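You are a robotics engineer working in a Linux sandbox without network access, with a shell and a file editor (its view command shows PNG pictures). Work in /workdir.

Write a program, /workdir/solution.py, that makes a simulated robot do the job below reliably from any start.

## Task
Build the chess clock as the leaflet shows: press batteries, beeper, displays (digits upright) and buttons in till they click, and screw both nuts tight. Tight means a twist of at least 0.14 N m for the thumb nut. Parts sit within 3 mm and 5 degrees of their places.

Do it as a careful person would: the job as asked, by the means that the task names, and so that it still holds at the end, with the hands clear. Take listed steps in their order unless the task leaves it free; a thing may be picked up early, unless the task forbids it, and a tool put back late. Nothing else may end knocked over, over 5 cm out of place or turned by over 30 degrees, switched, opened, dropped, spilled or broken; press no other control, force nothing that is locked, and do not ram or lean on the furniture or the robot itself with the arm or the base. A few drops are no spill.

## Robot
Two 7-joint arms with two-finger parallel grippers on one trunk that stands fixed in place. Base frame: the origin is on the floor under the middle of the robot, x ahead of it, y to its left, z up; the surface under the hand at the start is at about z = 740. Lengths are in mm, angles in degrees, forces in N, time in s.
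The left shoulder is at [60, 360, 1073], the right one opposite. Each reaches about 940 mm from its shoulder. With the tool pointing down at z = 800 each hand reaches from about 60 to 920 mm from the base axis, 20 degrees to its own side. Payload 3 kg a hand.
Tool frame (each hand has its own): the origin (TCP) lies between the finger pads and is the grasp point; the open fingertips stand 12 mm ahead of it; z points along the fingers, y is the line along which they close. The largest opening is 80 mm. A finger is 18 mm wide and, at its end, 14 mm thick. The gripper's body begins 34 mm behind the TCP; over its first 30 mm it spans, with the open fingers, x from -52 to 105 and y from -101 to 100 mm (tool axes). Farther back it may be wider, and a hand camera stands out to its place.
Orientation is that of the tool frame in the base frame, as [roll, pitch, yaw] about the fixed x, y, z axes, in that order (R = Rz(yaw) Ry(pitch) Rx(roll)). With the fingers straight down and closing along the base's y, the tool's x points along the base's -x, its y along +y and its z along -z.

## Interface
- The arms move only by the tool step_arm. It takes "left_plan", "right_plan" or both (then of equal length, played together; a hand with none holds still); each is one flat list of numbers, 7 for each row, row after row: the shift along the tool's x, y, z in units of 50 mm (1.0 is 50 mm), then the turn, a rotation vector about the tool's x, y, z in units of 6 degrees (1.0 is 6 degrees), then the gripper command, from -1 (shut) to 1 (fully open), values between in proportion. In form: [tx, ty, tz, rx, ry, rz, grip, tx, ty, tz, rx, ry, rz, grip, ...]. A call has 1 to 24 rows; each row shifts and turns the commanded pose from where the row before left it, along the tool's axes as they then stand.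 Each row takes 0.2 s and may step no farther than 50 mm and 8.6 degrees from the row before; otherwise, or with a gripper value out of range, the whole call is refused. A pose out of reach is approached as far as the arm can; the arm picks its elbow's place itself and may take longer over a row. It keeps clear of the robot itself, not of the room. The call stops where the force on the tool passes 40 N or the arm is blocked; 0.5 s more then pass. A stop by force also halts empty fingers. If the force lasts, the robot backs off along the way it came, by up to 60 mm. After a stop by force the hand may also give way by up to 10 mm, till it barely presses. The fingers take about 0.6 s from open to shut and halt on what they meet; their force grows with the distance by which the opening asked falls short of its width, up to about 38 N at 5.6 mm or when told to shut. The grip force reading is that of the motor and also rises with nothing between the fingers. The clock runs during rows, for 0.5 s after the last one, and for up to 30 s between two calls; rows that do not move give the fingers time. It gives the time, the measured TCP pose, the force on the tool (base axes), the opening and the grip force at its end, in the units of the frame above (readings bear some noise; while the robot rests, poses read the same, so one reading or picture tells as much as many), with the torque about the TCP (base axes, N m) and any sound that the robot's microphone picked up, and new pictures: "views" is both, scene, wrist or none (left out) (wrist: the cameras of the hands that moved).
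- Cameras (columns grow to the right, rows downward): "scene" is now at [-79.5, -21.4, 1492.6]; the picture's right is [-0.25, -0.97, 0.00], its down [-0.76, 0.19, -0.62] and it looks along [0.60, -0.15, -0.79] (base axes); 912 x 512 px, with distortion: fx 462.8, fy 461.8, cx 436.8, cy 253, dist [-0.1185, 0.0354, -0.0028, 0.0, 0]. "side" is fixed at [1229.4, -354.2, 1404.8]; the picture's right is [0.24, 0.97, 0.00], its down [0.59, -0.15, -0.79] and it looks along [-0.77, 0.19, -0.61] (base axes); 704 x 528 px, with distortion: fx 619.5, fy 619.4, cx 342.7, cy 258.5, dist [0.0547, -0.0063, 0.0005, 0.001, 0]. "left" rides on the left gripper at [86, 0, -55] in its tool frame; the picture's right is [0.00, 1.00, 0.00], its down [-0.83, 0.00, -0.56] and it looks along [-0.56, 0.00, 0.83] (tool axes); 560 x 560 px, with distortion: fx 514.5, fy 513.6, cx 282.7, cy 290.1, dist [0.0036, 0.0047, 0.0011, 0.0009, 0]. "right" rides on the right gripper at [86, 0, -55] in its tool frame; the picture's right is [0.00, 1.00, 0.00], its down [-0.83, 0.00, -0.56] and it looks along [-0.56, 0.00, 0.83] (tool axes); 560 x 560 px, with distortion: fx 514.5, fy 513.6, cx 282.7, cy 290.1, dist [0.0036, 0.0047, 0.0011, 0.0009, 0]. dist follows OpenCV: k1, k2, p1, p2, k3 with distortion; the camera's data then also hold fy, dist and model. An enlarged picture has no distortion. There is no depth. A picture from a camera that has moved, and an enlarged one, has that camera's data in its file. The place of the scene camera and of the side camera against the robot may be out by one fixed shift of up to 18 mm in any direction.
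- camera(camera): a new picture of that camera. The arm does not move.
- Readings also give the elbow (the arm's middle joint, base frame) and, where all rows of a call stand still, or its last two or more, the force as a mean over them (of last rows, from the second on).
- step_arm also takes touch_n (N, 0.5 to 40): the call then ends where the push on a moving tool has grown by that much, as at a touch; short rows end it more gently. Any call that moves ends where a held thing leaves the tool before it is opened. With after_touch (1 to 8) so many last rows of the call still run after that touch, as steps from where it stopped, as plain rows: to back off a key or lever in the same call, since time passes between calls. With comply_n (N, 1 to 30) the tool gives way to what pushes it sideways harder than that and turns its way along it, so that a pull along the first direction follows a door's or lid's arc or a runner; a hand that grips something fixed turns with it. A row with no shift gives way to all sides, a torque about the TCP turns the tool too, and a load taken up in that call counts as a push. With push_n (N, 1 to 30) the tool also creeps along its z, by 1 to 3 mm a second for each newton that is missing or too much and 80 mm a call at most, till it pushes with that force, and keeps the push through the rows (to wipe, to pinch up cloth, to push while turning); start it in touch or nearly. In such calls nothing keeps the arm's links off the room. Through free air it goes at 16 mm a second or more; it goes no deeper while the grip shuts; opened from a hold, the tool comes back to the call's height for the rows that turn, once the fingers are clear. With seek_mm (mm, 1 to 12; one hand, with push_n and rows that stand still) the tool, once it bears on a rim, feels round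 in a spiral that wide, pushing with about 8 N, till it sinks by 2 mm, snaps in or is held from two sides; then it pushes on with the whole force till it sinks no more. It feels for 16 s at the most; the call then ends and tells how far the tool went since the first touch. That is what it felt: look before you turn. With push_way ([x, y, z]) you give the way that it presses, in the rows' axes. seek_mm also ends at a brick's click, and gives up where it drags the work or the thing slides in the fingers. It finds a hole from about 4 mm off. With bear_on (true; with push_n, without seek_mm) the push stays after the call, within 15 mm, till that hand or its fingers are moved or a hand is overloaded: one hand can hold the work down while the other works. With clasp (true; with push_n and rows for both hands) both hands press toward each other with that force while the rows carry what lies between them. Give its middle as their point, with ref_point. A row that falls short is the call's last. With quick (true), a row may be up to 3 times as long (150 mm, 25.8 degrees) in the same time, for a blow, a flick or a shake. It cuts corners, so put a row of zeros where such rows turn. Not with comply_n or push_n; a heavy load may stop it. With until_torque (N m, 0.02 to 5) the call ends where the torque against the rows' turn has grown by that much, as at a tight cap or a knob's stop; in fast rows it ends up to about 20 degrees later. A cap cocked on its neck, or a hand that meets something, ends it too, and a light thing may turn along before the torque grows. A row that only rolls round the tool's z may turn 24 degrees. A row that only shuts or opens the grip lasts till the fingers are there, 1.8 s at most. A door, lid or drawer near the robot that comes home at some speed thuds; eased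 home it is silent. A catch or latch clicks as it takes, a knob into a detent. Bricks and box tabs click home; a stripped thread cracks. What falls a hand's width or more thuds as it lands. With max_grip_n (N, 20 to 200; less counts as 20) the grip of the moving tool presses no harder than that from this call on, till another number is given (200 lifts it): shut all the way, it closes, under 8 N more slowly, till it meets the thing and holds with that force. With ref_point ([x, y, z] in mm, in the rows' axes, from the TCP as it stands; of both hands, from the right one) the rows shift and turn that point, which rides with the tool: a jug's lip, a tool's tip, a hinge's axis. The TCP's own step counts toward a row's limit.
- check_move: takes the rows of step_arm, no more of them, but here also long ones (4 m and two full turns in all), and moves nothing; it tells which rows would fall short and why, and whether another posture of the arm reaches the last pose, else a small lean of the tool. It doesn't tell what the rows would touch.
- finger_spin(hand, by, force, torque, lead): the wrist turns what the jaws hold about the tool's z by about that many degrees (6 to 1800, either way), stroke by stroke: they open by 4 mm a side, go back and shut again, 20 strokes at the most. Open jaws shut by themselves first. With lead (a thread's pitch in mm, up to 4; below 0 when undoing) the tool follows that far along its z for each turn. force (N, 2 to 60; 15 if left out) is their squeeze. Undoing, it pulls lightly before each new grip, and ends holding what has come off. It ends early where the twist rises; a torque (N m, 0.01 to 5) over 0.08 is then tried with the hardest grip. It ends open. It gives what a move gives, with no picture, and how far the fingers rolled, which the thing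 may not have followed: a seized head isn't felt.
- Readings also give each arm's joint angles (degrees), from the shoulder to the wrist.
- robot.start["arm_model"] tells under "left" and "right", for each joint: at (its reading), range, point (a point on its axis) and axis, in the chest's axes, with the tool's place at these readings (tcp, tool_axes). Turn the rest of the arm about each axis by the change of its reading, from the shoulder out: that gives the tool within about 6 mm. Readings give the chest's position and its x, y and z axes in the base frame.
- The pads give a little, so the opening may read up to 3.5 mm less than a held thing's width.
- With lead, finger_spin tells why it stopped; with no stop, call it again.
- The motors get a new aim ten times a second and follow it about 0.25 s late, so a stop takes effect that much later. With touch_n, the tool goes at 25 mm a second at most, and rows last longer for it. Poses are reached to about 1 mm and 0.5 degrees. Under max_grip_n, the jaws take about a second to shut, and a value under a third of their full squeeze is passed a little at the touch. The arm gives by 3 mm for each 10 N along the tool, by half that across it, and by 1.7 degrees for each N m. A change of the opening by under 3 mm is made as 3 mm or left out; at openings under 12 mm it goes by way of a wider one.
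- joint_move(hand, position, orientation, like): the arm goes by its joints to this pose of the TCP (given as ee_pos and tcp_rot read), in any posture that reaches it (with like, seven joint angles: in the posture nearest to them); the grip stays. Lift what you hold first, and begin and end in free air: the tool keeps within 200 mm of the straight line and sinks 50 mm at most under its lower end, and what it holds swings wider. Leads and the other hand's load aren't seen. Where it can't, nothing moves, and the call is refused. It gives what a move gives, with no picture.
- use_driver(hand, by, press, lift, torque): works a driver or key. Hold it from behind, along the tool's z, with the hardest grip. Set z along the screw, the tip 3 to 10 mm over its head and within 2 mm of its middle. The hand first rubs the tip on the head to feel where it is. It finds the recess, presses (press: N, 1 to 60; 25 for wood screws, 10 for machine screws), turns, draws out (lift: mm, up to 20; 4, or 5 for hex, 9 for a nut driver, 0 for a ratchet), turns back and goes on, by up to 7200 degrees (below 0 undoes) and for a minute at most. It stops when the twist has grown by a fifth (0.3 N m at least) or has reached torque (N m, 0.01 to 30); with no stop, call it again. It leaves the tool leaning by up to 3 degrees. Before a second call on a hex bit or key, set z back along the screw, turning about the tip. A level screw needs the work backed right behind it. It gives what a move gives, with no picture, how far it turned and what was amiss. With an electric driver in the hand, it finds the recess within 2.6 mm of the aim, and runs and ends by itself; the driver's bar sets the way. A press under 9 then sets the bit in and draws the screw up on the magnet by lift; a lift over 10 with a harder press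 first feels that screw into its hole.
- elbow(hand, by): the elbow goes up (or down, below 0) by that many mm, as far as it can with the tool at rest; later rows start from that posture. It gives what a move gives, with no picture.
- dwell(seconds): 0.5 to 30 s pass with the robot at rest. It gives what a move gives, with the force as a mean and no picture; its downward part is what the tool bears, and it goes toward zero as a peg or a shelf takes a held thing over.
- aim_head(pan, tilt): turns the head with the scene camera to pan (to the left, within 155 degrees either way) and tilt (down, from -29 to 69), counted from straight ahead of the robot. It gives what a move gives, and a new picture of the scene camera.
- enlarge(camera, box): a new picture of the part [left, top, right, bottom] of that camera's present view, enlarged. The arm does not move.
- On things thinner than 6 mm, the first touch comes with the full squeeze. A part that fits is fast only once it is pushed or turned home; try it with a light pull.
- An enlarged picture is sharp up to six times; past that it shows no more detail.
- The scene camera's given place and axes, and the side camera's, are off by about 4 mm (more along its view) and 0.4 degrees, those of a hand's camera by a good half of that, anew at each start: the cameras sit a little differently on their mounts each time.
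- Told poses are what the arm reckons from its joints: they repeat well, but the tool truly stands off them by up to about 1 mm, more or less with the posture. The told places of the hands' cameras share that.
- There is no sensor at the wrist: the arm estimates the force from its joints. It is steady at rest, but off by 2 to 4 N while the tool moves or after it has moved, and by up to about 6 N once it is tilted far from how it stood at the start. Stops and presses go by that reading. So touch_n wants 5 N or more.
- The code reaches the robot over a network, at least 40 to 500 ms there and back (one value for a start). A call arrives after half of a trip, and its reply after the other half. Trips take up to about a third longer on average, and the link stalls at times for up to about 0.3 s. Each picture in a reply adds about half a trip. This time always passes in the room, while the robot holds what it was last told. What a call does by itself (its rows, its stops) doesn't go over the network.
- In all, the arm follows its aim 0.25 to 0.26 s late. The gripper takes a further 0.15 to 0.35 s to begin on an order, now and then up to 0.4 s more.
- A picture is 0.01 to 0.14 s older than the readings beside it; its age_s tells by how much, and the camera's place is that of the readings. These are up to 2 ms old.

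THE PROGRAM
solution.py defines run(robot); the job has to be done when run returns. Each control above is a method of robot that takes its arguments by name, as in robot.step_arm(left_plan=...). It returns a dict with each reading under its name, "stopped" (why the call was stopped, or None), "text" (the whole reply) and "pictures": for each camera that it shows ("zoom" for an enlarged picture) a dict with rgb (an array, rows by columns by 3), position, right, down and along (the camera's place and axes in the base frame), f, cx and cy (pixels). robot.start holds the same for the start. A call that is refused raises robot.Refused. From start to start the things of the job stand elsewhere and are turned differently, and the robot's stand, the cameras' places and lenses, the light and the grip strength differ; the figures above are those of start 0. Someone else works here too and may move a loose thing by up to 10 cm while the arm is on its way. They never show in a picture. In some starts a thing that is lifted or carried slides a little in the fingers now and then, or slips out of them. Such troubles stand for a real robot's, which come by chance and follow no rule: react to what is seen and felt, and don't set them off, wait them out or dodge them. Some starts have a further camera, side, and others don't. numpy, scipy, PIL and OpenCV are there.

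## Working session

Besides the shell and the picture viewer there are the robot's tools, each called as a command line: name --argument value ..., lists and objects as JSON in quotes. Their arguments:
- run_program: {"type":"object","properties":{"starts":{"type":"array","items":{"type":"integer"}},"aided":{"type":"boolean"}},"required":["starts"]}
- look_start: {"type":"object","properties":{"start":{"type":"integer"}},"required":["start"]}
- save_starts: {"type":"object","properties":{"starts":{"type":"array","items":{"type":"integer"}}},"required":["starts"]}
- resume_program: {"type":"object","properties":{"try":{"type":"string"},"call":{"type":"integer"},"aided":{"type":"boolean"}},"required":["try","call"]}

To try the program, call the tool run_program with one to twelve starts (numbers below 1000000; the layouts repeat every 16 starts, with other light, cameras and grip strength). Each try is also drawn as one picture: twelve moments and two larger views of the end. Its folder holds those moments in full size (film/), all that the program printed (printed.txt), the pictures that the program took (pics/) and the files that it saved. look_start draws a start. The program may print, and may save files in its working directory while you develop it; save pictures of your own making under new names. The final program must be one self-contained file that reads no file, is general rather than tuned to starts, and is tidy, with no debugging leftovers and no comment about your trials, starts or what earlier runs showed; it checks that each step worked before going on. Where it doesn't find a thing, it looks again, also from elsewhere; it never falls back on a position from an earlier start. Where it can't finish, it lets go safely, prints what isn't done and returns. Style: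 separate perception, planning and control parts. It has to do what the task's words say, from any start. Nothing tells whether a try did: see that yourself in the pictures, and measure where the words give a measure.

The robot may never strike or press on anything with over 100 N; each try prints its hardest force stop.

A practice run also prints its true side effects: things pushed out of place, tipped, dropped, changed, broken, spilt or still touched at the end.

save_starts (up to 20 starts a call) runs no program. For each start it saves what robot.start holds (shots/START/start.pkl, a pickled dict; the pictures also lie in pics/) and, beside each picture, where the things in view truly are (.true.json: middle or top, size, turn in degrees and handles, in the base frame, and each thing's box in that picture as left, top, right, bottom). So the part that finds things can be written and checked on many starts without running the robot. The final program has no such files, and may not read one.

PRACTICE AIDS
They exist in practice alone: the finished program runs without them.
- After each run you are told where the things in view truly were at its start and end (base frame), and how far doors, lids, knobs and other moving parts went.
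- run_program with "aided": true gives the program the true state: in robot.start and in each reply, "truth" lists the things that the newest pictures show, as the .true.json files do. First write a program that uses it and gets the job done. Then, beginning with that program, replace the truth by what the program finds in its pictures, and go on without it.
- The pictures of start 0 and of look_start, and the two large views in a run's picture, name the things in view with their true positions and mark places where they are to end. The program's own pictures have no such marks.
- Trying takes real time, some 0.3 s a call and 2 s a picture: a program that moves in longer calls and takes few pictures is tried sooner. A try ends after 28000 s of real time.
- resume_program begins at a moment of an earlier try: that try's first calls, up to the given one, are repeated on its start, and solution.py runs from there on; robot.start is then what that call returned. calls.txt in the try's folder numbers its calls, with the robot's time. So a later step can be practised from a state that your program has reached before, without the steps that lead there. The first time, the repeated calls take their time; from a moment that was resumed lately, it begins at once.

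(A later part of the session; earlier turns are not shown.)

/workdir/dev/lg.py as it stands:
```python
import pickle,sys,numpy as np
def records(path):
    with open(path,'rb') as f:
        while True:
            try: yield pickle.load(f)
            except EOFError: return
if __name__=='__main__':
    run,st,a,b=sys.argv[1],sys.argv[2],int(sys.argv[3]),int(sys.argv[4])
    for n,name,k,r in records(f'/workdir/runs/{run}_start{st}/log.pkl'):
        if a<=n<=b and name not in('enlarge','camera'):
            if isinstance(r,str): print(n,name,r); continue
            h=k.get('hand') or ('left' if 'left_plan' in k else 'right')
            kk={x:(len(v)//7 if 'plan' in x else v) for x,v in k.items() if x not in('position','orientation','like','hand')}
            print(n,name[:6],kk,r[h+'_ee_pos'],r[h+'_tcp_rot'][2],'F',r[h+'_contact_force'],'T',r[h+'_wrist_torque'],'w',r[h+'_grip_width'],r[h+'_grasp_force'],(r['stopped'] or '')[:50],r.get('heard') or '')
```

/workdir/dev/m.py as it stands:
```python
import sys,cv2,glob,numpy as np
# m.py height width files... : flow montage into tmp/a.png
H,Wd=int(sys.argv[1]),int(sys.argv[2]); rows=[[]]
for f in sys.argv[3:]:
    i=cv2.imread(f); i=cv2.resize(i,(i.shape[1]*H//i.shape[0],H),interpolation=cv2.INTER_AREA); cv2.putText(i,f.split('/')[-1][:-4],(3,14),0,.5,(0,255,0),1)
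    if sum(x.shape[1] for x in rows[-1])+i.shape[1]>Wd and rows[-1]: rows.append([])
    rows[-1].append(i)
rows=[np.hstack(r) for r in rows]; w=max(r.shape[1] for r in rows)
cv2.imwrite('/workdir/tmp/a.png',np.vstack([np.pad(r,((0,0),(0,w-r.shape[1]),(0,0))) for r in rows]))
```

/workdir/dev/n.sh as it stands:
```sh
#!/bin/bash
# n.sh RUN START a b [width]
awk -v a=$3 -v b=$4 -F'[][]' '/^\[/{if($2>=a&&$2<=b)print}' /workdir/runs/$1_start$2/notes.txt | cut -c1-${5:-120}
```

run_program --starts '[128,129,130,131,132,133,134,135,136,137,138,139]' --aided true

```text
start 128: the program ran to its end; ended at 430 s after 246 calls; force stops 0; side effects: clock pcb is still touched; picture: runs/050_start128/film.png
truly, at the start (base frame, mm): clock case middle [690.0, -85.0, 764.0], turned 90.0 degrees; circuit board middle [441.0, 133.0, 755.0], turned 103.0 degrees; rocker bar middle [522.0, -280.0, 760.0], turned -90.0 degrees; clock cover middle [676.0, -288.0, 754.0], turned -74.0 degrees; white plunger middle [454.0, -529.0, 758.0], turned -108.0 degrees; black plunger middle [568.0, -211.0, 758.0], turned 171.0 degrees; battery middle [553.0, -32.0, 747.0], turned 137.0 degrees; battery middle [554.0, -147.0, 747.0], turned -3.0 degrees; beeper middle [495.0, -6.0, 747.0], turned 149.0 degrees; clock display middle [470.0, 251.0, 757.0], turned 166.0 degrees; clock display middle [586.0, 266.0, 758.0], turned 41.0 degrees; push button middle [511.0, -112.0, 746.0], turned -17.0 degrees; push button middle [397.0, -384.0, 746.0], turned -87.0 degrees; push button middle [443.0, -345.0, 754.0], turned -89.0 degrees; push button middle [613.0, -414.0, 746.0], turned 67.0 degrees; thumb nut middle [419.0, -121.0, 747.0], turned 83.0 degrees
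truly, at the end (base frame, mm): clock case middle [690.0, -85.0, 764.0], turned 90.0 degrees; circuit board middle [704.0, -85.0, 804.0], turned 90.0 degrees; rocker bar middle [522.0, -280.0, 760.0], turned -90.0 degrees; clock cover middle [676.0, -288.0, 754.0], turned -74.0 degrees; white plunger middle [454.0, -529.0, 758.0], turned -108.0 degrees; black plunger middle [568.0, -211.0, 758.0], turned 171.0 degrees; battery middle [704.0, -125.0, 755.0], turned 90.0 degrees; battery middle [705.0, -45.0, 755.0], turned 90.0 degrees; beeper middle [704.0, -85.0, 753.0], turned 149.0 degrees; clock display middle [470.0, 251.0, 757.0], turned 166.0 degrees; clock display middle [586.0, 266.0, 758.0], turned 41.0 degrees; push button middle [511.0, -112.0, 746.0], turned -17.0 degrees; push button middle [397.0, -384.0, 746.0], turned -87.0 degrees; push button middle [443.0, -345.0, 754.0], turned -89.0 degrees; push button middle [613.0, -414.0, 746.0], turned 67.0 degrees; thumb nut middle [419.0, -121.0, 747.0], turned 83.0 degrees
Not done: put the board in; put the left display in; put the right display in; put the button 1 in; put the button 2 in; put the button 3 in; put the button 4 i

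start 129: the program ran to its end; ended at 2526 s after 1255 calls; force stops 0; side effects: none; picture: runs/050_start129/film.png
truly, at the start (base frame, mm): clock case middle [532.0, -36.0, 764.0], turned -176.0 degrees; circuit board middle [637.0, 248.0, 764.0], turned -94.0 degrees; rocker bar middle [522.0, -230.0, 760.0], turned -90.0 degrees; clock cover middle [725.0, -368.0, 754.0], turned -12.0 degrees; white plunger middle [598.0, -189.0, 758.0], turned -109.0 degrees; black plunger middle [429.0, -455.0, 758.0], turned -79.0 degrees; battery middle [601.0, 67.0, 747.0], turned 17.0 degrees; battery middle [406.0, -5.0, 747.0], turned 121.0 degrees; beeper middle [574.0, 185.0, 755.0], turned -108.0 degrees; clock display middle [531.0, 265.0, 760.0], turned -55.0 degrees; clock display middle [667.0, -79.0, 747.0], turned -112.0 degrees; push button middle [532.0, -459.0, 746.0], turned -120.0 degrees; push button middle [526.0, 64.0, 746.0], turned -156.0 degrees; push button middle [485.0, -456.0, 746.0], turned 55.0 degrees; push button middle [408.0, -505.0, 746.0], turned 171.0 degrees; thumb nut middle [604.0, -484.0, 747.0], turned -163.0 degrees
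truly, at the end (base frame, mm): clock case middle [533.0, -40.0, 764.0], turned -177.0 degrees; circuit board middle [532.0, -25.0, 770.0], turned -177.0 degrees; rocker bar middle [535.0, -73.0, 770.0], turned 4.0 degrees; clock cover middle [534.0, -39.0, 780.0], turned -177.0 degrees; white plunger middle [586.0, -70.0, 793.0], turned 101.0 degrees; black plunger middle [487.0, -77.0, 794.0], turned -30.0 degrees; battery middle [492.0, -28.0, 755.0], turned 3.0 degrees; battery middle [572.0, -23.0, 755.0], turned 4.0 degrees; beeper middle [532.0, -26.0, 753.0], turned 87.0 degrees; clock display middle [491.0, -40.0, 773.0], turned -177.0 degrees; clock display middle [575.0, -35.0, 773.0], turned -177.0 degrees; push button middle [570.0, -5.0, 777.0], turned -85.0 degrees; push button middle [518.0, -8.0, 777.0], turned 51.0 degrees; push button middle [492.0, -10.0, 777.0], turned 51.0 degrees; push button middle [544.0, -7.0, 777.0], turned -39.0 degrees; thumb nut middle [604.0, -3.0, 788.0], turned 47.0 degrees
The chess clock is built.

start 130: the program ran to its end; ended at 3532 s after 1477 calls; force stops 0; side effects: none; picture: runs/050_start130/film.png
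truly, at the start (base frame, mm): clock case middle [790.0, -53.0, 764.0], turned -90.0 degrees; circuit board middle [846.0, 225.0, 753.0], turned -174.0 degrees; rocker bar middle [672.0, -280.0, 760.0], turned -90.0 degrees; clock cover middle [838.0, -383.0, 754.0], turned 37.0 degrees; white plunger middle [603.0, -532.0, 758.0], turned -100.0 degrees; black plunger middle [836.0, -246.0, 758.0], turned -58.0 degrees; battery middle [677.0, 29.0, 747.0], turned -177.0 degrees; battery middle [562.0, 32.0, 747.0], turned 160.0 degrees; beeper middle [697.0, -19.0, 747.0], turned -23.0 degrees; clock display middle [583.0, -85.0, 747.0], turned 78.0 degrees; clock display middle [694.0, -152.0, 747.0], turned 40.0 degrees; push button middle [532.0, -428.0, 746.0], turned 120.0 degrees; push button middle [616.0, -162.0, 746.0], turned -18.0 degrees; push button middle [627.0, -239.0, 754.0], turned -147.0 degrees; push button middle [754.0, -221.0, 746.0], turned 133.0 degrees; thumb nut middle [645.0, -36.0, 747.0], turned 122.0 degrees
truly, at the end (base frame, mm): clock case middle [602.0, -29.0, 764.0], turned -90.0 degrees; circuit board middle [588.0, -30.0, 770.0], turned -91.0 degrees; rocker bar middle [636.0, -30.0, 770.0], turned 90.0 degrees; clock cover middle [602.0, -29.0, 780.0], turned -90.0 degrees; white plunger middle [637.0, 21.0, 794.0], turned -55.0 degrees; black plunger middle [635.0, -80.0, 793.0], turned -25.0 degrees; battery middle [589.0, 11.0, 755.0], turned 90.0 degrees; battery middle [588.0, -69.0, 755.0], turned -90.0 degrees; beeper middle [588.0, -29.0, 753.0], turned 35.0 degrees; clock display middle [600.0, -72.0, 773.0], turned -90.0 degrees; clock display middle [601.0, 12.0, 773.0], turned -91.0 degrees; push button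 middle [570.0, -69.0, 777.0], turned -43.0 degrees; push button middle [571.0, -17.0, 777.0], turned -136.0 degrees; push button middle [570.0, -43.0, 777.0], turned -58.0 degrees; push button middle [571.0, 9.0, 777.0], turned -5.0 degrees; thumb nut middle [571.0, 44.0, 788.0], turned -118.0 degrees
The chess clock is built.

start 131: the program ran to its end; ended at 1866 s after 1123 calls; force stops 0; side effects: none; picture: runs/050_start131/film.png
truly, at the start (base frame, mm): clock case middle [746.0, -32.0, 764.0], turned -89.0 degrees; circuit board middle [648.0, 426.0, 756.0], turned -82.0 degrees; rocker bar middle [622.0, -180.0, 760.0], turned -90.0 degrees; clock cover middle [752.0, -234.0, 754.0], turned 108.0 degrees; white plunger middle [476.0, -236.0, 758.0], turned 15.0 degrees; black plunger middle [648.0, -370.0, 766.0], turned -95.0 degrees; battery middle [563.0, 125.0, 747.0], turned -77.0 degrees; battery middle [667.0, 108.0, 747.0], turned -19.0 degrees; beeper middle [506.0, -59.0, 747.0], turned -112.0 degrees; clock display middle [509.0, 386.0, 755.0], turned -18.0 degrees; clock display middle [729.0, 222.0, 752.0], turned 147.0 degrees; push button middle [728.0, 112.0, 746.0], turned 170.0 degrees; push button middle [588.0, 20.0, 746.0], turned -116.0 degrees; push button middle [484.0, 75.0, 746.0], turned 125.0 degrees; push button middle [835.0, -85.0, 746.0], turned -35.0 degrees; thumb nut middle [586.0, -22.0, 747.0], turned 154.0 degrees
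truly, at the end (base frame, mm): clock case middle [628.0, -19.0, 764.0], turned -179.0 degrees; circuit board middle [627.0, -5.0, 770.0], turned -179.0 degrees; rocker bar middle [628.0, -36.0, 772.0], turned -179.0 degrees; clock cover middle [752.0, -234.0, 754.0], turned 108.0 degrees; white plunger middle [476.0, -236.0, 758.0], turned 15.0 degrees; black plunger middle [648.0, -370.0, 766.0], turned -95.0 degrees; battery middle [668.0, -5.0, 755.0], turned 1.0 degrees; battery middle [588.0, -6.0, 755.0], turned 1.0 degrees; beeper middle [628.0, -5.0, 753.0], turned -141.0 degrees; clock display middle [669.0, -16.0, 773.0], turned -179.0 degrees; clock display middle [585.0, -17.0, 773.0], turned -179.0 degrees; push button middle [614.0, 13.0, 777.0], turned 46.0 degrees; push button middle [640.0, 13.0, 777.0], turned 125.0 degrees; push button middle [666.0, 14.0, 777.0], turned -92.0 degrees; push button middle [588.0, 13.0, 777.0], turned -173.0 degrees; thumb nut middle [500.0, 144.0, 747.0], turned -25.0 degrees
Not done: put the rocker bar in; put the cover in; put the left nut in; tighten the left nut; put the right nut in; tighten the right nut; put the white plunger

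start 132: the program ran to its end; ended at 3145 s after 1328 calls; force stops 0; side effects: none; picture: runs/050_start132/film.png
truly, at the start (base frame, mm): clock case middle [610.0, -30.0, 764.0], turned -90.0 degrees; circuit board middle [599.0, 169.0, 763.0], turned -168.0 degrees; rocker bar middle [572.0, -230.0, 760.0], turned -90.0 degrees; clock cover middle [790.0, -337.0, 754.0], turned -30.0 degrees; white plunger middle [481.0, -50.0, 758.0], turned 117.0 degrees; black plunger middle [426.0, -258.0, 758.0], turned -174.0 degrees; battery middle [499.0, 58.0, 747.0], turned -48.0 degrees; battery middle [760.0, 169.0, 747.0], turned 135.0 degrees; beeper middle [516.0, -90.0, 747.0], turned 152.0 degrees; clock display middle [433.0, 202.0, 747.0], turned 110.0 degrees; clock display middle [698.0, 4.0, 747.0], turned 77.0 degrees; push button middle [760.0, -60.0, 746.0], turned -87.0 degrees; push button middle [541.0, -288.0, 754.0], turned -166.0 degrees; push button middle [548.0, -136.0, 746.0], turned -2.0 degrees; push button middle [690.0, -477.0, 746.0], turned -175.0 degrees; thumb nut middle [449.0, -437.0, 747.0], turned 173.0 degrees
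truly, at the end (base frame, mm): clock case middle [602.0, -28.0, 764.0], turned -87.0 degrees; circuit board middle [588.0, -29.0, 770.0], turned -87.0 degrees; rocker bar middle [636.0, -26.0, 770.0], turned -87.0 degrees; clock cover middle [602.0, -27.0, 780.0], turned -86.0 degrees; white plunger middle [634.0, 25.0, 793.0], turned 135.0 degrees; black plunger middle [640.0, -74.0, 794.0], turned -156.0 degrees; battery middle [586.0, 11.0, 755.0], turned -87.0 degrees; battery middle [591.0, -69.0, 755.0], turned -87.0 degrees; beeper middle [588.0, -29.0, 753.0], turned 125.0 degrees; clock display middle [597.0, 14.0, 773.0], turned -87.0 degrees; clock display middle [602.0, -70.0, 773.0], turned -87.0 degrees; push button middle [569.0, -17.0, 777.0], turned 105.0 degrees; push button middle [571.0, -43.0, 777.0], turned 77.0 degrees; push button middle [572.0, -69.0, 777.0], turned -169.0 degrees; push button middle [568.0, 9.0, 777.0], turned 2.0 degrees; thumb nut middle [574.0, -103.0, 788.0], turned -173.0 degrees
The chess clock is built.

start 133: the program ran to its end; ended at 1815 s after 851 calls; force stops 0; side effects: none; picture: runs/050_start133/film.png
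truly, at the start (base frame, mm): clock case middle [587.0, -93.0, 764.0], turned -87.0 degrees; circuit board middle [750.0, 259.0, 759.0], turned 14.0 degrees; rocker bar middle [572.0, -280.0, 760.0], turned -90.0 degrees; clock cover middle [726.0, -316.0, 754.0], turned -77.0 degrees; white plunger middle [601.0, -447.0, 766.0], turned -140.0 degrees; black plunger middle [651.0, -442.0, 758.0], turned 37.0 degrees; battery middle [465.0, 281.0, 747.0], turned 39.0 degrees; battery middle [554.0, 40.0, 747.0], turned 11.0 degrees; beeper middle [501.0, -156.0, 747.0], turned 67.0 degrees; clock display middle [510.0, 114.0, 751.0], turned -50.0 degrees; clock display middle [608.0, 121.0, 755.0], turned -19.0 degrees; push button middle [630.0, -330.0, 746.0], turned -166.0 degrees; push button middle [713.0, -52.0, 746.0], turned 108.0 degrees; push button middle [690.0, -147.0, 746.0], turned 5.0 degrees; push button middle [560.0, -534.0, 746.0], turned 48.0 degrees; thumb nut middle [444.0, -299.0, 747.0], turned 174.0 degrees
truly, at the end (base frame, mm): clock case middle [587.0, -93.0, 764.0], turned -87.0 degrees; circuit board middle [750.0, 259.0, 759.0], turned 14.0 degrees; rocker bar middle [572.0, -280.0, 760.0], turned -90.0 degrees; clock cover middle [726.0, -316.0, 754.0], turned -77.0 degrees; white plunger middle [601.0, -447.0, 766.0], turned -140.0 degrees; black plunger middle [651.0, -442.0, 758.0], turned 37.0 degrees; battery middle [178.0, 3.0, 53.0], turned -7.0 degrees; battery middle [571.0, -54.0, 755.0], turned -87.0 degrees; beeper middle [501.0, -156.0, 747.0], turned 67.0 degrees; clock display middle [504.0, 110.0, 752.0], turned -49.0 degrees; clock display middle [608.0, 121.0, 755.0], turned -19.0 degrees; push button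 middle [630.0, -330.0, 746.0], turned -166.0 degrees; push button middle [713.0, -52.0, 746.0], turned 108.0 degrees; push button middle [690.0, -147.0, 746.0], turned 5.0 degrees; push button middle [560.0, -534.0, 746.0], turned 48.0 degrees; thumb nut middle [444.0, -299.0, 747.0], turned 174.0 degrees
Not done: put the right battery in; put the beeper in; put the board in; put the left display in; put the right display in; put the button 1 in; put the button

start 134: the program ran to its end; ended at 2346 s after 1122 calls; force stops 0; side effects: none; picture: runs/050_start134/film.png
truly, at the start (base frame, mm): clock case middle [518.0, -144.0, 764.0], turned -76.0 degrees; circuit board middle [703.0, -155.0, 747.0], turned 83.0 degrees; rocker bar middle [539.0, -336.0, 760.0], turned -89.0 degrees; clock cover middle [649.0, -347.0, 754.0], turned -89.0 degrees; white plunger middle [478.0, -449.0, 766.0], turned -143.0 degrees; black plunger middle [500.0, -619.0, 758.0], turned 124.0 degrees; battery middle [665.0, -16.0, 747.0], turned 89.0 degrees; battery middle [402.0, -111.0, 747.0], turned -24.0 degrees; beeper middle [475.0, 115.0, 755.0], turned -39.0 degrees; clock display middle [407.0, -36.0, 747.0], turned 72.0 degrees; clock display middle [650.0, 180.0, 755.0], turned 36.0 degrees; push button middle [740.0, -338.0, 746.0], turned 143.0 degrees; push button middle [625.0, -167.0, 746.0], turned 57.0 degrees; push button middle [415.0, -189.0, 746.0], turned 172.0 degrees; push button middle [639.0, -492.0, 746.0], turned 179.0 degrees; thumb nut middle [501.0, -350.0, 755.0], turned 68.0 degrees
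truly, at the end (base frame, mm): clock case middle [519.0, -144.0, 764.0], turned -76.0 degrees; circuit board middle [506.0, -147.0, 770.0], turned -76.0 degrees; rocker bar middle [539.0, -336.0, 760.0], turned -89.0 degrees; clock cover middle [649.0, -347.0, 754.0], turned -89.0 degrees; white plunger middle [478.0, -449.0, 766.0], turned -143.0 degrees; black plunger middle [500.0, -619.0, 758.0], turned 124.0 degrees; battery middle [515.0, -186.0, 755.0], turned 104.0 degrees; battery middle [496.0, -109.0, 755.0], turned -76.0 degrees; beeper middle [505.0, -148.0, 753.0], turned -11.0 degrees; clock display middle [507.0, -103.0, 773.0], turned -76.0 degrees; clock display middle [527.0, -185.0, 773.0], turned -76.0 degrees; push button middle [491.0, -164.0, 777.0], turned 91.0 degrees; push button middle [485.0, -138.0, 777.0], turned 59.0 degrees; push button middle [479.0, -113.0, 777.0], turned 88.0 degrees; push button middle [648.0, -306.0, 747.0], turned -4.0 degrees; thumb nut middle [501.0, -350.0, 755.0], turned 68.0 degrees
Not done: put the button 4 in; put the rocker bar in; put the cover in; put the left nut in; tighten the left nut; put the right nut in; tighten the right nut;

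start 135: the program ran to its end; ended at 2221 s after 1183 calls; force stops 0; side effects: none; picture: runs/050_start135/film.png
truly, at the start (base frame, mm): clock case middle [725.0, 7.0, 764.0], turned -90.0 degrees; circuit board middle [738.0, 197.0, 763.0], turned -67.0 degrees; rocker bar middle [672.0, -180.0, 760.0], turned -90.0 degrees; clock cover middle [877.0, -284.0, 754.0], turned -22.0 degrees; white plunger middle [813.0, -111.0, 758.0], turned 172.0 degrees; black plunger middle [857.0, -135.0, 758.0], turned 147.0 degrees; battery middle [586.0, 403.0, 747.0], turned -18.0 degrees; battery middle [594.0, 241.0, 755.0], turned 49.0 degrees; beeper middle [630.0, -11.0, 747.0], turned -134.0 degrees; clock display middle [839.0, 238.0, 747.0], turned -75.0 degrees; clock display middle [534.0, 194.0, 747.0], turned -105.0 degrees; push button middle [825.0, -49.0, 746.0], turned 12.0 degrees; push button middle [616.0, -62.0, 746.0], turned -1.0 degrees; push button middle [574.0, 5.0, 746.0], turned -136.0 degrees; push button middle [622.0, 31.0, 746.0], turned 13.0 degrees; thumb nut middle [628.0, -312.0, 755.0], turned -54.0 degrees
truly, at the end (base frame, mm): clock case middle [619.0, 23.0, 764.0], turned 0.0 degrees; circuit board middle [619.0, 9.0, 770.0], turned 0.0 degrees; rocker bar middle [619.0, 57.0, 770.0], turned 180.0 degrees; clock cover middle [619.0, 23.0, 780.0], turned 0.0 degrees; white plunger middle [569.0, 57.0, 794.0], turned 9.0 degrees; black plunger middle [669.0, 57.0, 793.0], turned 75.0 degrees; battery middle [579.0, 9.0, 755.0], turned 0.0 degrees; battery middle [659.0, 9.0, 755.0], turned 180.0 degrees; beeper middle [619.0, 9.0, 753.0], turned -103.0 degrees; clock display middle [661.0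, 21.0, 773.0], turned 0.0 degrees; clock display middle [577.0, 20.0, 773.0], turned 0.0 degrees; push button middle [658.0, -9.0, 777.0], turned 76.0 degrees; push button middle [632.0, -9.0, 777.0], turned -136.0 degrees; push button middle [580.0, -10.0, 777.0], turned 137.0 degrees; push button middle [606.0, -10.0, 777.0], turned -88.0 degrees; thumb nut middle [692.0, -9.0, 788.0], turned -85.0 degrees
The chess clock is built.

start 136: the program ran to its end; ended at 2557 s after 1195 calls; force stops 0; side effects: none; picture: runs/050_start136/film.png
truly, at the start (base frame, mm): clock case middle [801.0, 42.0, 764.0], turned -89.0 degrees; circuit board middle [609.0, 403.0, 757.0], turned 166.0 degrees; rocker bar middle [682.0, -83.0, 760.0], turned -91.0 degrees; clock cover middle [818.0, -204.0, 754.0], turned -110.0 degrees; white plunger middle [628.0, -159.0, 766.0], turned 104.0 degrees; black plunger middle [658.0, 151.0, 758.0], turned -2.0 degrees; battery middle [869.0, 219.0, 747.0], turned -107.0 degrees; battery middle [524.0, 189.0, 747.0], turned 102.0 degrees; beeper middle [711.0, 118.0, 747.0], turned -83.0 degrees; clock display middle [577.0, 43.0, 747.0], turned 19.0 degrees; clock display middle [588.0, 237.0, 754.0], turned -131.0 degrees; push button middle [650.0, -18.0, 754.0], turned -142.0 degrees; push button middle [677.0, 45.0, 746.0], turned -42.0 degrees; push button middle [683.0, -356.0, 746.0], turned -103.0 degrees; push button middle [653.0, -266.0, 754.0], turned 164.0 degrees; thumb nut middle [623.0, -317.0, 747.0], turned 123.0 degrees
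truly, at the end (base frame, mm): clock case middle [579.0, 88.0, 764.0], turned -90.0 degrees; circuit board middle [565.0, 89.0, 770.0], turned -90.0 degrees; rocker bar middle [613.0, 88.0, 770.0], turned -90.0 degrees; clock cover middle [579.0, 88.0, 780.0], turned -90.0 degrees; white plunger middle [613.0, 139.0, 793.0], turned 135.0 degrees; black plunger middle [614.0, 39.0, 794.0], turned 147.0 degrees; battery middle [565.0, 48.0, 755.0], turned 90.0 degrees; battery middle [565.0, 128.0, 755.0], turned 90.0 degrees; beeper middle [565.0, 88.0, 753.0], turned -113.0 degrees; clock display middle [577.0, 47.0, 773.0], turned -90.0 degrees; clock display middle [577.0, 131.0, 773.0], turned -90.0 degrees; push button middle [547.0, 101.0, 777.0], turned -119.0 degrees; push button middle [547.0, 75.0, 777.0], turned 139.0 degrees; push button middle [547.0, 127.0, 777.0], turned 1.0 degrees; push button middle [547.0, 49.0, 777.0], turned -69.0 degrees; thumb nut middle [547.0, 15.0, 788.0], turned 106.0 degrees
The chess clock is built.

start 137: the program ran to its end; ended at 2642 s after 1589 calls; force stops 0; side effects: clock nut on the floor; picture: runs/050_start137/film.png
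truly, at the start (base frame, mm): clock case middle [646.0, -56.0, 764.0], turned 89.0 degrees; circuit board middle [749.0, 128.0, 759.0], turned -23.0 degrees; rocker bar middle [642.0, -261.0, 760.0], turned -90.0 degrees; clock cover middle [750.0, -310.0, 754.0], turned -90.0 degrees; white plunger middle [569.0, -382.0, 766.0], turned -79.0 degrees; black plunger middle [615.0, -516.0, 758.0], turned 81.0 degrees; battery middle [496.0, 169.0, 747.0], turned 101.0 degrees; battery middle [755.0, -137.0, 747.0], turned 99.0 degrees; beeper middle [501.0, -44.0, 747.0], turned -109.0 degrees; clock display middle [519.0, 284.0, 747.0], turned -88.0 degrees; clock display middle [589.0, 141.0, 755.0], turned -18.0 degrees; push button middle [899.0, -318.0, 746.0], turned -73.0 degrees; push button middle [668.0, -510.0, 746.0], turned 61.0 degrees; push button middle [842.0, -156.0, 746.0], turned -16.0 degrees; push button middle [711.0, -184.0, 746.0], turned 79.0 degrees; thumb nut middle [516.0, -452.0, 750.0], turned 103.0 degrees
truly, at the end (base frame, mm): clock case middle [646.0, -58.0, 764.0], turned 88.0 degrees; circuit board middle [660.0, -59.0, 770.0], turned 88.0 degrees; rocker bar middle [613.0, -57.0, 770.0], turned 88.0 degrees; clock cover middle [646.0, -59.0, 780.0], turned 88.0 degrees; white plunger middle [569.0, -382.0, 766.0], turned -79.0 degrees; black plunger middle [615.0, -516.0, 758.0], turned 81.0 degrees; battery middle [659.0, -99.0, 755.0], turned 88.0 degrees; battery middle [662.0, -19.0, 755.0], turned 88.0 degrees; beeper middle [660.0, -59.0, 753.0], turned -111.0 degrees; clock display middle [650.0, -17.0, 773.0], turned 88.0 degrees; clock display middle [647.0, -101.0, 773.0], turned 88.0 degrees; push button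 middle [680.0, -21.0, 777.0], turned 61.0 degrees; push button middle [677.0, -99.0, 777.0], turned -2.0 degrees; push button middle [678.0, -73.0, 777.0], turned -135.0 degrees; push button middle [679.0, -47.0, 777.0], turned -46.0 degrees; thumb nut middle [651.0, -482.0, 10.0], turned -17.0 degrees
Not done: put the right nut in; tighten the right nut; put the white plunger in; put the black plunger in.

start 138: the program ran to its end; ended at 533 s after 315 calls; force stops 0; side effects: clock beeper is still touched; picture: runs/050_start138/film.png
truly, at the start (base frame, mm): clock case middle [660.0, -30.0, 764.0], turned -90.0 degrees; circuit board middle [789.0, 167.0, 752.0], turned 78.0 degrees; rocker bar middle [609.0, -219.0, 760.0], turned -91.0 degrees; clock cover middle [802.0, -305.0, 754.0], turned -106.0 degrees; white plunger middle [569.0, -235.0, 766.0], turned -15.0 degrees; black plunger middle [618.0, -482.0, 758.0], turned -115.0 degrees; battery middle [613.0, 137.0, 754.0], turned -96.0 degrees; battery middle [653.0, 143.0, 755.0], turned 76.0 degrees; beeper middle [756.0, 344.0, 755.0], turned 22.0 degrees; clock display middle [509.0, 187.0, 747.0], turned -106.0 degrees; clock display middle [761.0, -64.0, 747.0], turned 167.0 degrees; push button middle [573.0, 97.0, 746.0], turned -101.0 degrees; push button middle [628.0, -324.0, 754.0], turned 89.0 degrees; push button middle [737.0, -168.0, 746.0], turned -58.0 degrees; push button middle [699.0, -149.0, 746.0], turned 120.0 degrees; thumb nut middle [561.0, -96.0, 747.0], turned -134.0 degrees
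truly, at the end (base frame, mm): clock case middle [660.0, -30.0, 764.0], turned -90.0 degrees; circuit board middle [789.0, 167.0, 752.0], turned 78.0 degrees; rocker bar middle [609.0, -219.0, 760.0], turned -91.0 degrees; clock cover middle [802.0, -305.0, 754.0], turned -106.0 degrees; white plunger middle [569.0, -235.0, 766.0], turned -15.0 degrees; black plunger middle [618.0, -482.0, 758.0], turned -115.0 degrees; battery middle [646.0, -70.0, 755.0], turned -90.0 degrees; battery middle [646.0, 10.0, 755.0], turned 90.0 degrees; beeper middle [560.0, 12.0, 876.0], turned -90.0 degrees; clock display middle [509.0, 187.0, 747.0], turned -106.0 degrees; clock display middle [761.0, -64.0, 747.0], turned 167.0 degrees; push button middle [573.0, 97.0, 746.0], turned -101.0 degrees; push button middle [628.0, -324.0, 754.0], turned 89.0 degrees; push button middle [737.0, -168.0, 746.0], turned -58.0 degrees; push button middle [699.0, -149.0, 746.0], turned 120.0 degrees; thumb nut middle [561.0, -96.0, 747.0], turned -134.0 degrees
Not done: put the beeper in; put the board in; put the left display in; put the right display in; put the button 1 in; put the button 2 in; put the button 3 in;

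start 139: the program ran to its end; ended at 1018 s after 611 calls; force stops 0; side effects: clock button is still touched; picture: runs/050_start139/film.png
truly, at the start (base frame, mm): clock case middle [553.0, -17.0, 764.0], turned 177.0 degrees; circuit board middle [728.0, 108.0, 747.0], turned -110.0 degrees; rocker bar middle [572.0, -180.0, 760.0], turned -90.0 degrees; clock cover middle [705.0, -201.0, 754.0], turned -95.0 degrees; white plunger middle [651.0, -331.0, 758.0], turned 138.0 degrees; black plunger middle [802.0, -254.0, 758.0], turned 166.0 degrees; battery middle [617.0, 401.0, 755.0], turned -25.0 degrees; battery middle [528.0, 307.0, 755.0], turned -14.0 degrees; beeper middle [597.0, 102.0, 747.0], turned -93.0 degrees; clock display middle [753.0, 279.0, 751.0], turned 139.0 degrees; clock display middle [519.0, 171.0, 752.0], turned -124.0 degrees; push button middle [529.0, 104.0, 746.0], turned -177.0 degrees; push button middle [440.0, -223.0, 746.0], turned 153.0 degrees; push button middle [533.0, -438.0, 746.0], turned 171.0 degrees; push button middle [436.0, -160.0, 746.0], turned -89.0 degrees; thumb nut middle [622.0, -334.0, 750.0], turned -91.0 degrees
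truly, at the end (base frame, mm): clock case middle [552.0, -16.0, 764.0], turned 178.0 degrees; circuit board middle [553.0, -1.0, 770.0], turned 179.0 degrees; rocker bar middle [572.0, -180.0, 760.0], turned -90.0 degrees; clock cover middle [705.0, -201.0, 754.0], turned -95.0 degrees; white plunger middle [651.0, -331.0, 758.0], turned 138.0 degrees; black plunger middle [802.0, -254.0, 758.0], turned 166.0 degrees; battery middle [512.0, -1.0, 755.0], turned -1.0 degrees; battery middle [592.0, -3.0, 755.0], turned -2.0 degrees; beeper middle [552.0, -2.0, 753.0], turned -18.0 degrees; clock display middle [594.0, -14.0, 773.0], turned 179.0 degrees; clock display middle [510.0, -12.0, 773.0], turned 179.0 degrees; push button middle [592.0, 16.0, 777.0], turned 90.0 degrees; push button middle [540.0, 17.0, 777.0], turned -127.0 degrees; push button middle [619.0, -106.0, 995.0], turned -123.0 degrees; push button middle [566.0, 16.0, 777.0], turned -47.0 degrees; thumb nut middle [622.0, -334.0, 750.0], turned -91.0 degrees
Not done: put the button 4 in; put the rocker bar in; put the cover in; put the left nut in; tighten the left nut; put the right nut in; tighten the right nut;
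```

```bash
cd /workdir; for s in 128 138 139 131; do echo "## $s"; dev/n.sh 050 $s 0 2000 190 | grep -E "SB|DROP|==|DOWN|disc|Error" | tail -22 | uniq -c -f1; tail -3 runs/050_start$s/notes.txt | cut -c1-100; done
```

```text
## 128
      2 [222]  SB there is no room to put the board down
      1 [224] == board
      2 [224]  SB there is no room to put the board down
      1 [226] == board
      2 [226]  SB there is no room to put the board down
      1 [228] == board
     13 [228]  SB there is no room to put the board down
[246]  SB there is no room to put the board down
Setback: there is no room to put the board down.
Not done: put the board in; put the left display in; put the right display in; put the button 1 in; 
## 138
      2 [291]  SB there is no room to put the beeper down
      1 [293] == beeper
      2 [293]  SB there is no room to put the beeper down
      1 [295] == beeper
      2 [295]  SB there is no room to put the beeper down
      1 [297] == beeper
     13 [297]  SB there is no room to put the beeper down
[315]  SB there is no room to put the beeper down
Setback: there is no room to put the beeper down.
Not done: put the beeper in; put the board in; put the left display in; put the right display in; pu
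## 139
      2 [587]  SB there is no room to put the button down
      1 [589] == button 4
      2 [589]  SB there is no room to put the button down
      1 [591] == button 4
      2 [591]  SB there is no room to put the button down
      1 [593] == button 4
     13 [593]  SB there is no room to put the button down
[611]  SB there is no room to put the button down
Setback: there is no room to put the button down.
Not done: put the button 4 in; put the rocker bar in; put the cover in; put the left nut in; tighten
## 131
      1 [863]  SB the rocker bar is not where it was
      1 [881] == rocker bar
      1 [886]  discovered rocker bar [626.2, -41.7, 752.0] 0
      1 [898]  SB there is no room for the fingers round the rocker bar
      1 [915] == rocker bar
      1 [920]  discovered rocker bar [626.0, -41.4, 752.0] 0
      1 [937]  SB there is no room for the fingers round the rocker bar
      1 [954] == rocker bar
      1 [961]  SB there is no room for the fingers round the rocker bar
      1 [977] == rocker bar
      1 [990]  SB there is no room for the fingers round the rocker bar
      1 [1007] == rocker bar
      1 [1012]  discovered rocker bar [628.3, -38.9, 751.9] 0
      1 [1029]  SB there is no room for the fingers round the rocker bar
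      1 [1046] == rocker bar
      1 [1055]  SB the right arm fell short of its aim
      1 [1071] == rocker bar
      1 [1074]  discovered rocker bar [632.8, -37.1, 776.9] 0
      1 [1086]  SB there is no room for the fingers round the rocker bar
      1 [1102] == rocker bar
      1 [1105]  discovered rocker bar [628.7, -37.7, 772.5] 6
      1 [1119]  SB there is no room for the fingers round the rocker bar
Setback: there is no room for the fingers round the rocker bar.
[1121]  swing [5.0, -21.8, -36.3, 140.6, -15.0, 57.6, -21.4] [-31.2, -17.0, -1.7, 140.3, -0.6, 56.6,
Not done: put the rocker bar in; put the cover in; put the left nut in; tighten the left nut; put th
```

```bash
cd /workdir; dev/n.sh 050 128 140 200 190 | head -24; echo; dev/n.sh 050 138 215 275 190 | head -30; echo; dev/n.sh 050 139 520 570 190 | head -24; for s in 128 138 139; do python dev/lg.py 050 $s 0 2000 | grep -B2 -A1 -m1 "left the tool" | cut -c1-200; done
```

```text
[142]  close [-0.2, -0.1, -0.1, 0.0, 0.0, -0.0] sup0.82
[147]  grip right beeper 14.4 at [0.4, 0.0, 19.4] err [-0.3, -0.3, 0.1, -0.1, -0.2, -0.0]
[151]  held beeper [-0.3, -0.1, 0.2, 0.0, -0.0, -0.0] sup0.80 
[152]  clock [-0.0, -0.1, 0.1, -0.1] sup [0.56]
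[154]  held beeper [-0.1, -0.0, 0.2, 0.0, 0.1, -0.0] sup0.83 
[155]  clock [-0.4, -0.1, 0.3, -0.2] sup [0.47, 0.42]
[155]  frame [0.0, 0.0, 0.0, 0.0, 0.0, 0.0]
[159]   feel 6 True [0.0, 0.1, 2.9] F [-1.6, -0.5, 0.8] w 14.4
[161]   feel 6 True [-0.4, 0.2, 0.5] F [-1.3, -1.0, 0.3] w 14.4
[162]   feel 12 True [-0.4, 0.2, 0.5] F [-1.6, -1.6, 0.5] w 14.4
[163]    ! step_arm snap stopped in row 11 (right hand): the force on the tool changed by as much as was asked; the commanded pose now 
[163]   feel 20 True [-0.3, 0.7, -0.6] F [-5.1, -1.8, 1.3] w 14.4
[165] == board
[165]  pick board right 5 [439.5, 132.7, 754.5]
[172]  measured board [439.8, 133.9, 755.5] tilt8.5 d [0.0, -0.2, 0.2] sup [0.4, 0.77]
[175]  close [-0.1, 0.2, -0.1, 0.0, 0.0, 0.0] sup0.76
[180]  grip right board 12.8 at [-11.6, 0.0, 18.6] err [-0.4, -0.2, -0.6, 0.1, -0.1, -0.1]
[182]  DROP board [512.6, 60.0, 107.3] clock frame [144.9, 177.7]
[182]  SB the right arm was stopped: forced drop: the held thing left the tool
[185]  swing [11.9, -23.2, -42.5, 139.8, -18.1, 58.9, -18.8] [-31.2, -16.9, -1.7, 140.3, -0.6, 56.6, -32.5]
[194]  survey unseen []
[194] == board
[194]  pick board right 5 [514.6, 66.1, 752.2]
[196]  swing [7.5, 18.8, 36.9, 115.6, -12.6, 46.8, 41.4] [40.8, 15.4, 2.1, 115.9, 2.0, 45.8, 31.5]

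[216]  measured beeper [560.8, 32.3, 747.6] tilt90.0 d [0.6, 0.0, -0.5] sup [0.67, 0.72]
[219]  close [-0.1, 0.0, -0.0, 0.0, -0.0, 0.0] sup0.60
[224]  grip left beeper 13.9 at [0.3, 7.5, 6.3] err [-0.4, 0.1, 0.2, 0.3, 0.3, 0.3]
[228]  held beeper [-0.3, 0.0, -0.4, 0.0, 0.0, -0.0] sup0.96 
[232]  DOWN beeper left at [560.  40. 748.], turned -90.0, tilted 90.0
[232]  pick beeper left 28 [560.0, 32.5, 748.0]
[239]  measured beeper [559.7, 32.2, 747.3] tilt90.0 d [0.5, -0.0, -0.8] sup [0.77, 0.74]
[242]  close [0.1, 0.1, 0.0, 0.0, 0.0, -0.0] sup0.57
[247]  grip left beeper 13.9 at [0.6, 7.5, 7.1] err [-0.5, -0.2, -0.6, 0.0, -0.3, 0.0]
[249]  DROP beeper [560.6, 32.5, 49.1] clock frame [-61.7, -98.1]
[249]  SB the left arm was stopped: forced drop: the held thing left the tool
[252]  swing [18.4, -31.6, -37.0, 147.0, -20.9, 60.8, -3.9] [-19.8, -25.2, -0.8, 147.8, -0.4, 57.5, -20.4]
[267]  survey unseen []
[267] == beeper
[267]  pick beeper right 5 [557.9, 31.7, 747.5]
[274]  measured beeper [558.2, 33.6, 746.8] tilt91.0 d [-0.5, 0.8, -1.2] sup [0.35, 0.32]

[522]  grip left button 11.5 at [-0.0, 0.0, 26.3] err [0.1, -0.1, 0.4, -0.3, -0.1, -0.3]
[527]  swing [-68.6, -20.5, 34.0, 140.4, 13.7, 57.3, -43.8] [-31.2, -16.9, -1.7, 140.3, -0.6, 56.6, -32.5]
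[532]  held button [0.8, -0.0, 0.3, 0.1, 0.2, -0.0] sup0.83 
[533]  clock [-1.2, -0.8, 0.4, -0.1] sup [0.53]
[535]  held button [1.1, 0.0, 0.2, 0.1, 0.3, -0.0] sup0.88 
[536]  clock [0.2, -0.0, 0.4, -0.0] sup [0.53, 0.48]
[536]  frame [0.0, 0.0, 0.1, 0.0, -0.0, 0.0]
[540]    ! step_arm snap stopped in row 11 (left hand): the force on the tool changed by as much as was asked; the commanded pose now l
[540]   feel 6 True [-0.1, -0.0, 0.4] F [-2.7, -2.6, 0.2] w 11.5
[542] == button 4
[542]  pick button left 74 [609.6, -85.2, 746.5]
[549]  measured button [607.2, -85.8, 746.2] tilt90.0 d [0.2, -0.9, -0.3] sup [0.37, 0.67]
[549]  SB there is no room for the fingers round the button
[552]  swing [21.4, -33.2, -39.8, 146.8, -23.6, 61.9, -2.0] [-19.8, -25.3, -0.8, 147.8, -0.4, 57.4, -20.4]
[561]  survey unseen []
[561] == button 4
[561]  pick button right 85 [609.6, -85.2, 746.5]
[568]  measured button [607.8, -85.2, 747.7] tilt169.7 d [-0.5, 0.0, -3.3] sup [0.09, 0.53]
```

```bash
cd /workdir; dev/n.sh 050 128 196 226 190 ; echo; dev/n.sh 050 138 165 216 190;  dev/n.sh 050 138 275 293 190; echo; dev/n.sh 050 139 568 589 190
```

```text
[196]  swing [7.5, 18.8, 36.9, 115.6, -12.6, 46.8, 41.4] [40.8, 15.4, 2.1, 115.9, 2.0, 45.8, 31.5]
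[203]  measured board [514.8, 67.6, 753.9] tilt4.4 d [0.1, 0.6, -0.3] sup [0.77, 0.72]
[206]  close [-0.7, -0.4, -0.2, -0.0, -0.1, -0.0] sup0.79
[211]  grip right board 12.8 at [-12.1, 0.0, 17.8] err [0.1, -0.1, 0.2, 0.2, 0.0, -0.1]
[215]  held board [0.6, -0.0, 0.0, 0.6, -1.1, -0.5] sup0.36 
[216]  clock [-0.4, 0.2, -0.6, 0.3] sup [0.63]
[218]  held board [3.9, -0.1, -6.7, 0.5, 5.2, -0.4] sup0.39 SLID
[218]  SB the board cannot be put in as it is held
[219]  SB there is no room to put the board down
[220] == board
[220]  SB there is no room to put the board down
[221]  SB there is no room to put the board down
[222] == board
[222]  SB there is no room to put the board down
[223]  SB there is no room to put the board down
[224] == board
[224]  SB there is no room to put the board down
[225]  SB there is no room to put the board down
[226] == board
[226]  SB there is no room to put the board down

[170]  measured beeper [671.9, 163.5, 756.5] tilt90.0 d [0.2, -0.0, 0.7] sup [0.61, 0.71]
[173]  close [0.5, 0.1, -0.1, -0.0, -0.0, -0.4] sup0.89
[178]  grip left beeper 14.5 at [-1.8, 0.0, 6.4] err [-0.6, 0.5, -0.3, -0.1, -0.2, -0.1]
[182]  held beeper [0.1, 0.1, 0.1, -0.0, 0.1, -0.0] sup0.72 
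[186]  DOWN beeper left at [560.  40. 748.], turned -90.0, tilted 90.0
[186]  pick beeper left 28 [560.0, 32.5, 748.0]
[193]  measured beeper [562.3, 32.5, 747.8] tilt90.0 d [0.1, -0.3, -0.3] sup [0.77, 0.74]
[196]  close [-0.0, 0.0, -0.0, 0.0, -0.0, -0.0] sup0.59
[201]  grip left beeper 13.9 at [-0.5, 7.5, 5.9] err [0.5, -0.2, 0.6, 0.0, 0.1, 0.1]
[205]  held beeper [0.3, 0.0, 0.0, -0.0, -0.0, 0.0] sup0.99 
[209]  DOWN beeper left at [560.  40. 748.], turned -90.0, tilted 90.0
[209]  pick beeper left 28 [560.0, 32.5, 748.0]
[216]  measured beeper [560.8, 32.3, 747.6] tilt90.0 d [0.6, 0.0, -0.5] sup [0.67, 0.72]
[277]  close [-0.9, -2.0, -0.1, -0.0, 0.0, -0.2] sup0.42
[282]  grip right beeper 13.9 at [-2.4, 0.0, 6.2] err [-0.1, 0.1, -0.2, 0.0, -0.0, -0.3]
[283]  handover
[285]  swing [-34.2, 49.0, 65.0, 127.7, -0.9, 11.9, -74.3] [26.9, 21.9, 3.5, 120.7, 75.4, 37.9, -123.0]
[288]  held beeper [-3.8, 0.0, 6.4, -0.0, -51.7, 0.0] sup0.91 SLID
[288]  SB the beeper has slid in the fingers
[289] == beeper
[289]  SB there is no room to put the beeper down
[290]  SB there is no room to put the beeper down
[291] == beeper
[291]  SB there is no room to put the beeper down
[292]  SB there is no room to put the beeper down
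[293] == beeper
[293]  SB there is no room to put the beeper down

[568]  measured button [607.8, -85.2, 747.7] tilt169.7 d [-0.5, 0.0, -3.3] sup [0.09, 0.53]
[571]  swing [-29.1, 38.3, 54.3, 119.0, -38.3, 36.4, -41.2] [22.3, 23.0, 2.6, 120.5, 13.6, 30.5, -76.5]
[574]  close [-0.1, -3.8, -0.2, -0.0, 0.0, -0.0] sup0.29
[579]  grip right button 11.5 at [-0.3, 0.0, 1.9] err [0.3, -0.5, 0.1, -0.0, 0.1, -0.0]
[580]  handover
[583]  held button [7.5, 0.1, 1.7, 0.0, -49.7, 0.0] sup0.56 SLID
[583]  SB the button has slid in the fingers
[584]  SB there is no room to put the button down
[585] == button 4
[585]  SB there is no room to put the button down
[586]  SB there is no room to put the button down
[587] == button 4
[587]  SB there is no room to put the button down
[588]  SB there is no room to put the button down
[589] == button 4
[589]  SB there is no room to put the button down
```

```bash
cd /workdir; dev/n.sh 050 133 60 150 150 | grep -E "SB|DROP|==|DOWN|disc|grip|pick|!" | head; echo; dev/n.sh 050 137 0 2000 150 | grep -E "SB|DROP|DOWN|disc|thud" | head -20; echo; dev/n.sh 050 134 0 2000 150 | grep -E "SB|DROP|DOWN|disc|thud|== button 4|pick button|measured button" | tail -60 | head -40; python dev/m.py 400 1600 runs/050_start128/o0215*.jpg runs/050_start128/o0218*.jpg runs/050_start138/o0288*.jpg runs/050_start139/o0568*.jpg runs/050_start139/o0583*.jpg
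```

```text
[76]  SB the fingers closed to 0.0 mm on the battery
[92] == left battery
[92]  pick battery left 4 [518.5, 347.3, 746.5]
[107]  grip left battery 13.1 at [-0.1, 0.0, 8.0] err [0.1, 0.6, 0.0, 0.1, 0.2, -0.3]
[108]    ! step_arm  stopped in row 3 (left hand): the held thing left the tool; the commanded pose is now the measured one
[108]  SB the left arm was stopped: stopped in row 3 (left hand): the held thing left the tool; the commanded pose is now the measured one
[124] == left battery
[124]  pick battery left 4 [517.9, 347.4, 746.9]
[139]  grip left battery 13.3 at [0.2, 0.0, 7.3] err [-0.1, 0.1, 0.7, 0.0, -0.2, 0.1]
[141]  DROP battery [512.5, 60.1, 48.7] clock frame [-158.4, -64.3]

[76]  DROP battery [555.8, -75.7, 73.0] clock frame [-21.7, 90.8]
[76]  SB the left arm was stopped: forced drop: the held thing left the tool
[113]  DROP battery [660.3, -94.0, 55.6] clock frame [-40.1, -14.0]
[113]  SB the right arm was stopped: forced drop: the held thing left the tool
[154]  DROP battery [659.9, -94.8, 46.0] clock frame [-39.9, -13.9]
[154]  SB the right arm was stopped: forced drop: the held thing left the tool
[372]  DOWN display left at [520.  10. 740.], turned -90.0, tilted 0.0
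[612]  DOWN button right at [ 550.  -140.   746.5], turned 90.0, tilted 90.0
[657]  DOWN button left at [ 550. -140.  740.], turned -90.0, tilted 0.0
[677]  DROP button [568.1, -125.3, 90.1] clock frame [-70.7, 78.3]
[677]  SB the right arm was stopped: forced drop: the held thing left the tool
[763]  DROP rocker bar [701.7, -69.2, 77.5] clock frame [-13.2, -54.4]
[763]  SB the right arm was stopped: forced drop: the held thing left the tool
[959]  SB the right arm was stopped: stopped in row 24 (right hand): the held thing left the tool; the commanded pose is now the measured one
[960]    ! dwell thud, thud 
[1017]  SB no nut is to be seen
[1074]  SB no nut is to be seen
[1131]  SB no nut is to be seen
[1188]  SB no nut is to be seen
[1245]  SB no nut is to be seen

[58]  discovered battery [402.0, -109.7, 746.9] 90
[96]  discovered battery [668.1, -15.7, 747.3] 91
[178]  DROP board [614.4, -141.4, 113.0] clock frame [20.9, 93.7]
[178]  SB the right arm was stopped: forced drop: the held thing left the tool
[290]  pick button right 7 [414.9, -188.3, 746.4]
[300]  measured button [414.6, -188.2, 746.5] tilt90.0 d [-0.3, -0.1, 0.3] sup [0.7, 0.9]
[310]  DROP button [475.2, 19.3, 75.9] clock frame [-168.5, -4.3]
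[310]  SB the right arm was stopped: forced drop: the held thing left the tool
[320]  pick button right 3 [486.7, -12.4, 751.0]
[329]  measured button [486.9, -12.4, 751.0] tilt0.0 d [-0.1, 0.5, -0.0] sup [0.92, 0.92]
[352]  pick button left 9 [626.1, -166.6, 746.5]
[363]  measured button [624.9, -167.0, 745.6] tilt90.0 d [-0.1, -0.2, -0.8] sup [0.81, 0.88]
[410]  pick button right 11 [640.2, -493.0, 746.5]
[417]  measured button [638.7, -491.8, 746.5] tilt90.0 d [0.3, -0.1, 0.2] sup [0.89, 0.87]
[427]  DROP button [645.5, -455.8, 54.8] clock frame [333.5, 49.8]
[427]  SB the right arm was stopped: forced drop: the held thing left the tool
[438]  pick button right 11 [645.6, -464.2, 746.5]
[446]  measured button [644.2, -463.2, 746.7] tilt90.0 d [-0.2, -0.1, 0.3] sup [0.88, 0.89]
[456]  DROP button [643.2, -328.9, 64.1] clock frame [209.6, 76.9]
[456]  SB the right arm was stopped: forced drop: the held thing left the tool
[466]  pick button right 28 [742.2, -338.0, 746.4]
[473]  measured button [740.2, -337.3, 746.9] tilt90.0 d [-0.1, -0.3, 0.4] sup [0.94, 0.86]
[489]  DOWN button right at [ 620.  -130.   746.5], turned 90.0, tilted 90.0
[489]  pick button right 9 [620.0, -119.0, 746.5]
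[496]  measured button [618.1, -118.3, 746.9] tilt90.0 d [-0.2, -0.3, 0.5] sup [0.89, 0.88]
[506]  DROP button [619.8, -14.2, 102.6] clock frame [-101.6, 128.5]
[506]  SB the right arm was stopped: forced drop: the held thing left the tool
[516]  pick button left 11 [616.2, 65.6, 754.5]
[523]  measured button [615.6, 64.9, 754.9] tilt90.0 d [-0.2, 0.2, 0.4] sup [0.93, 0.9]
[572] == button 4
[588]  discovered button [557.9, 111.0, 754.5] 90
[588]  pick button right 76 [557.9, 111.0, 754.5]
[593]  SB the button is not where it was
[603] == button 4
[640]  SB no button is to be seen
[650] == button 4
[689]  SB no button is to be seen
[699] == button 4
[736]  SB no button is to be seen
[746] == button 4
```

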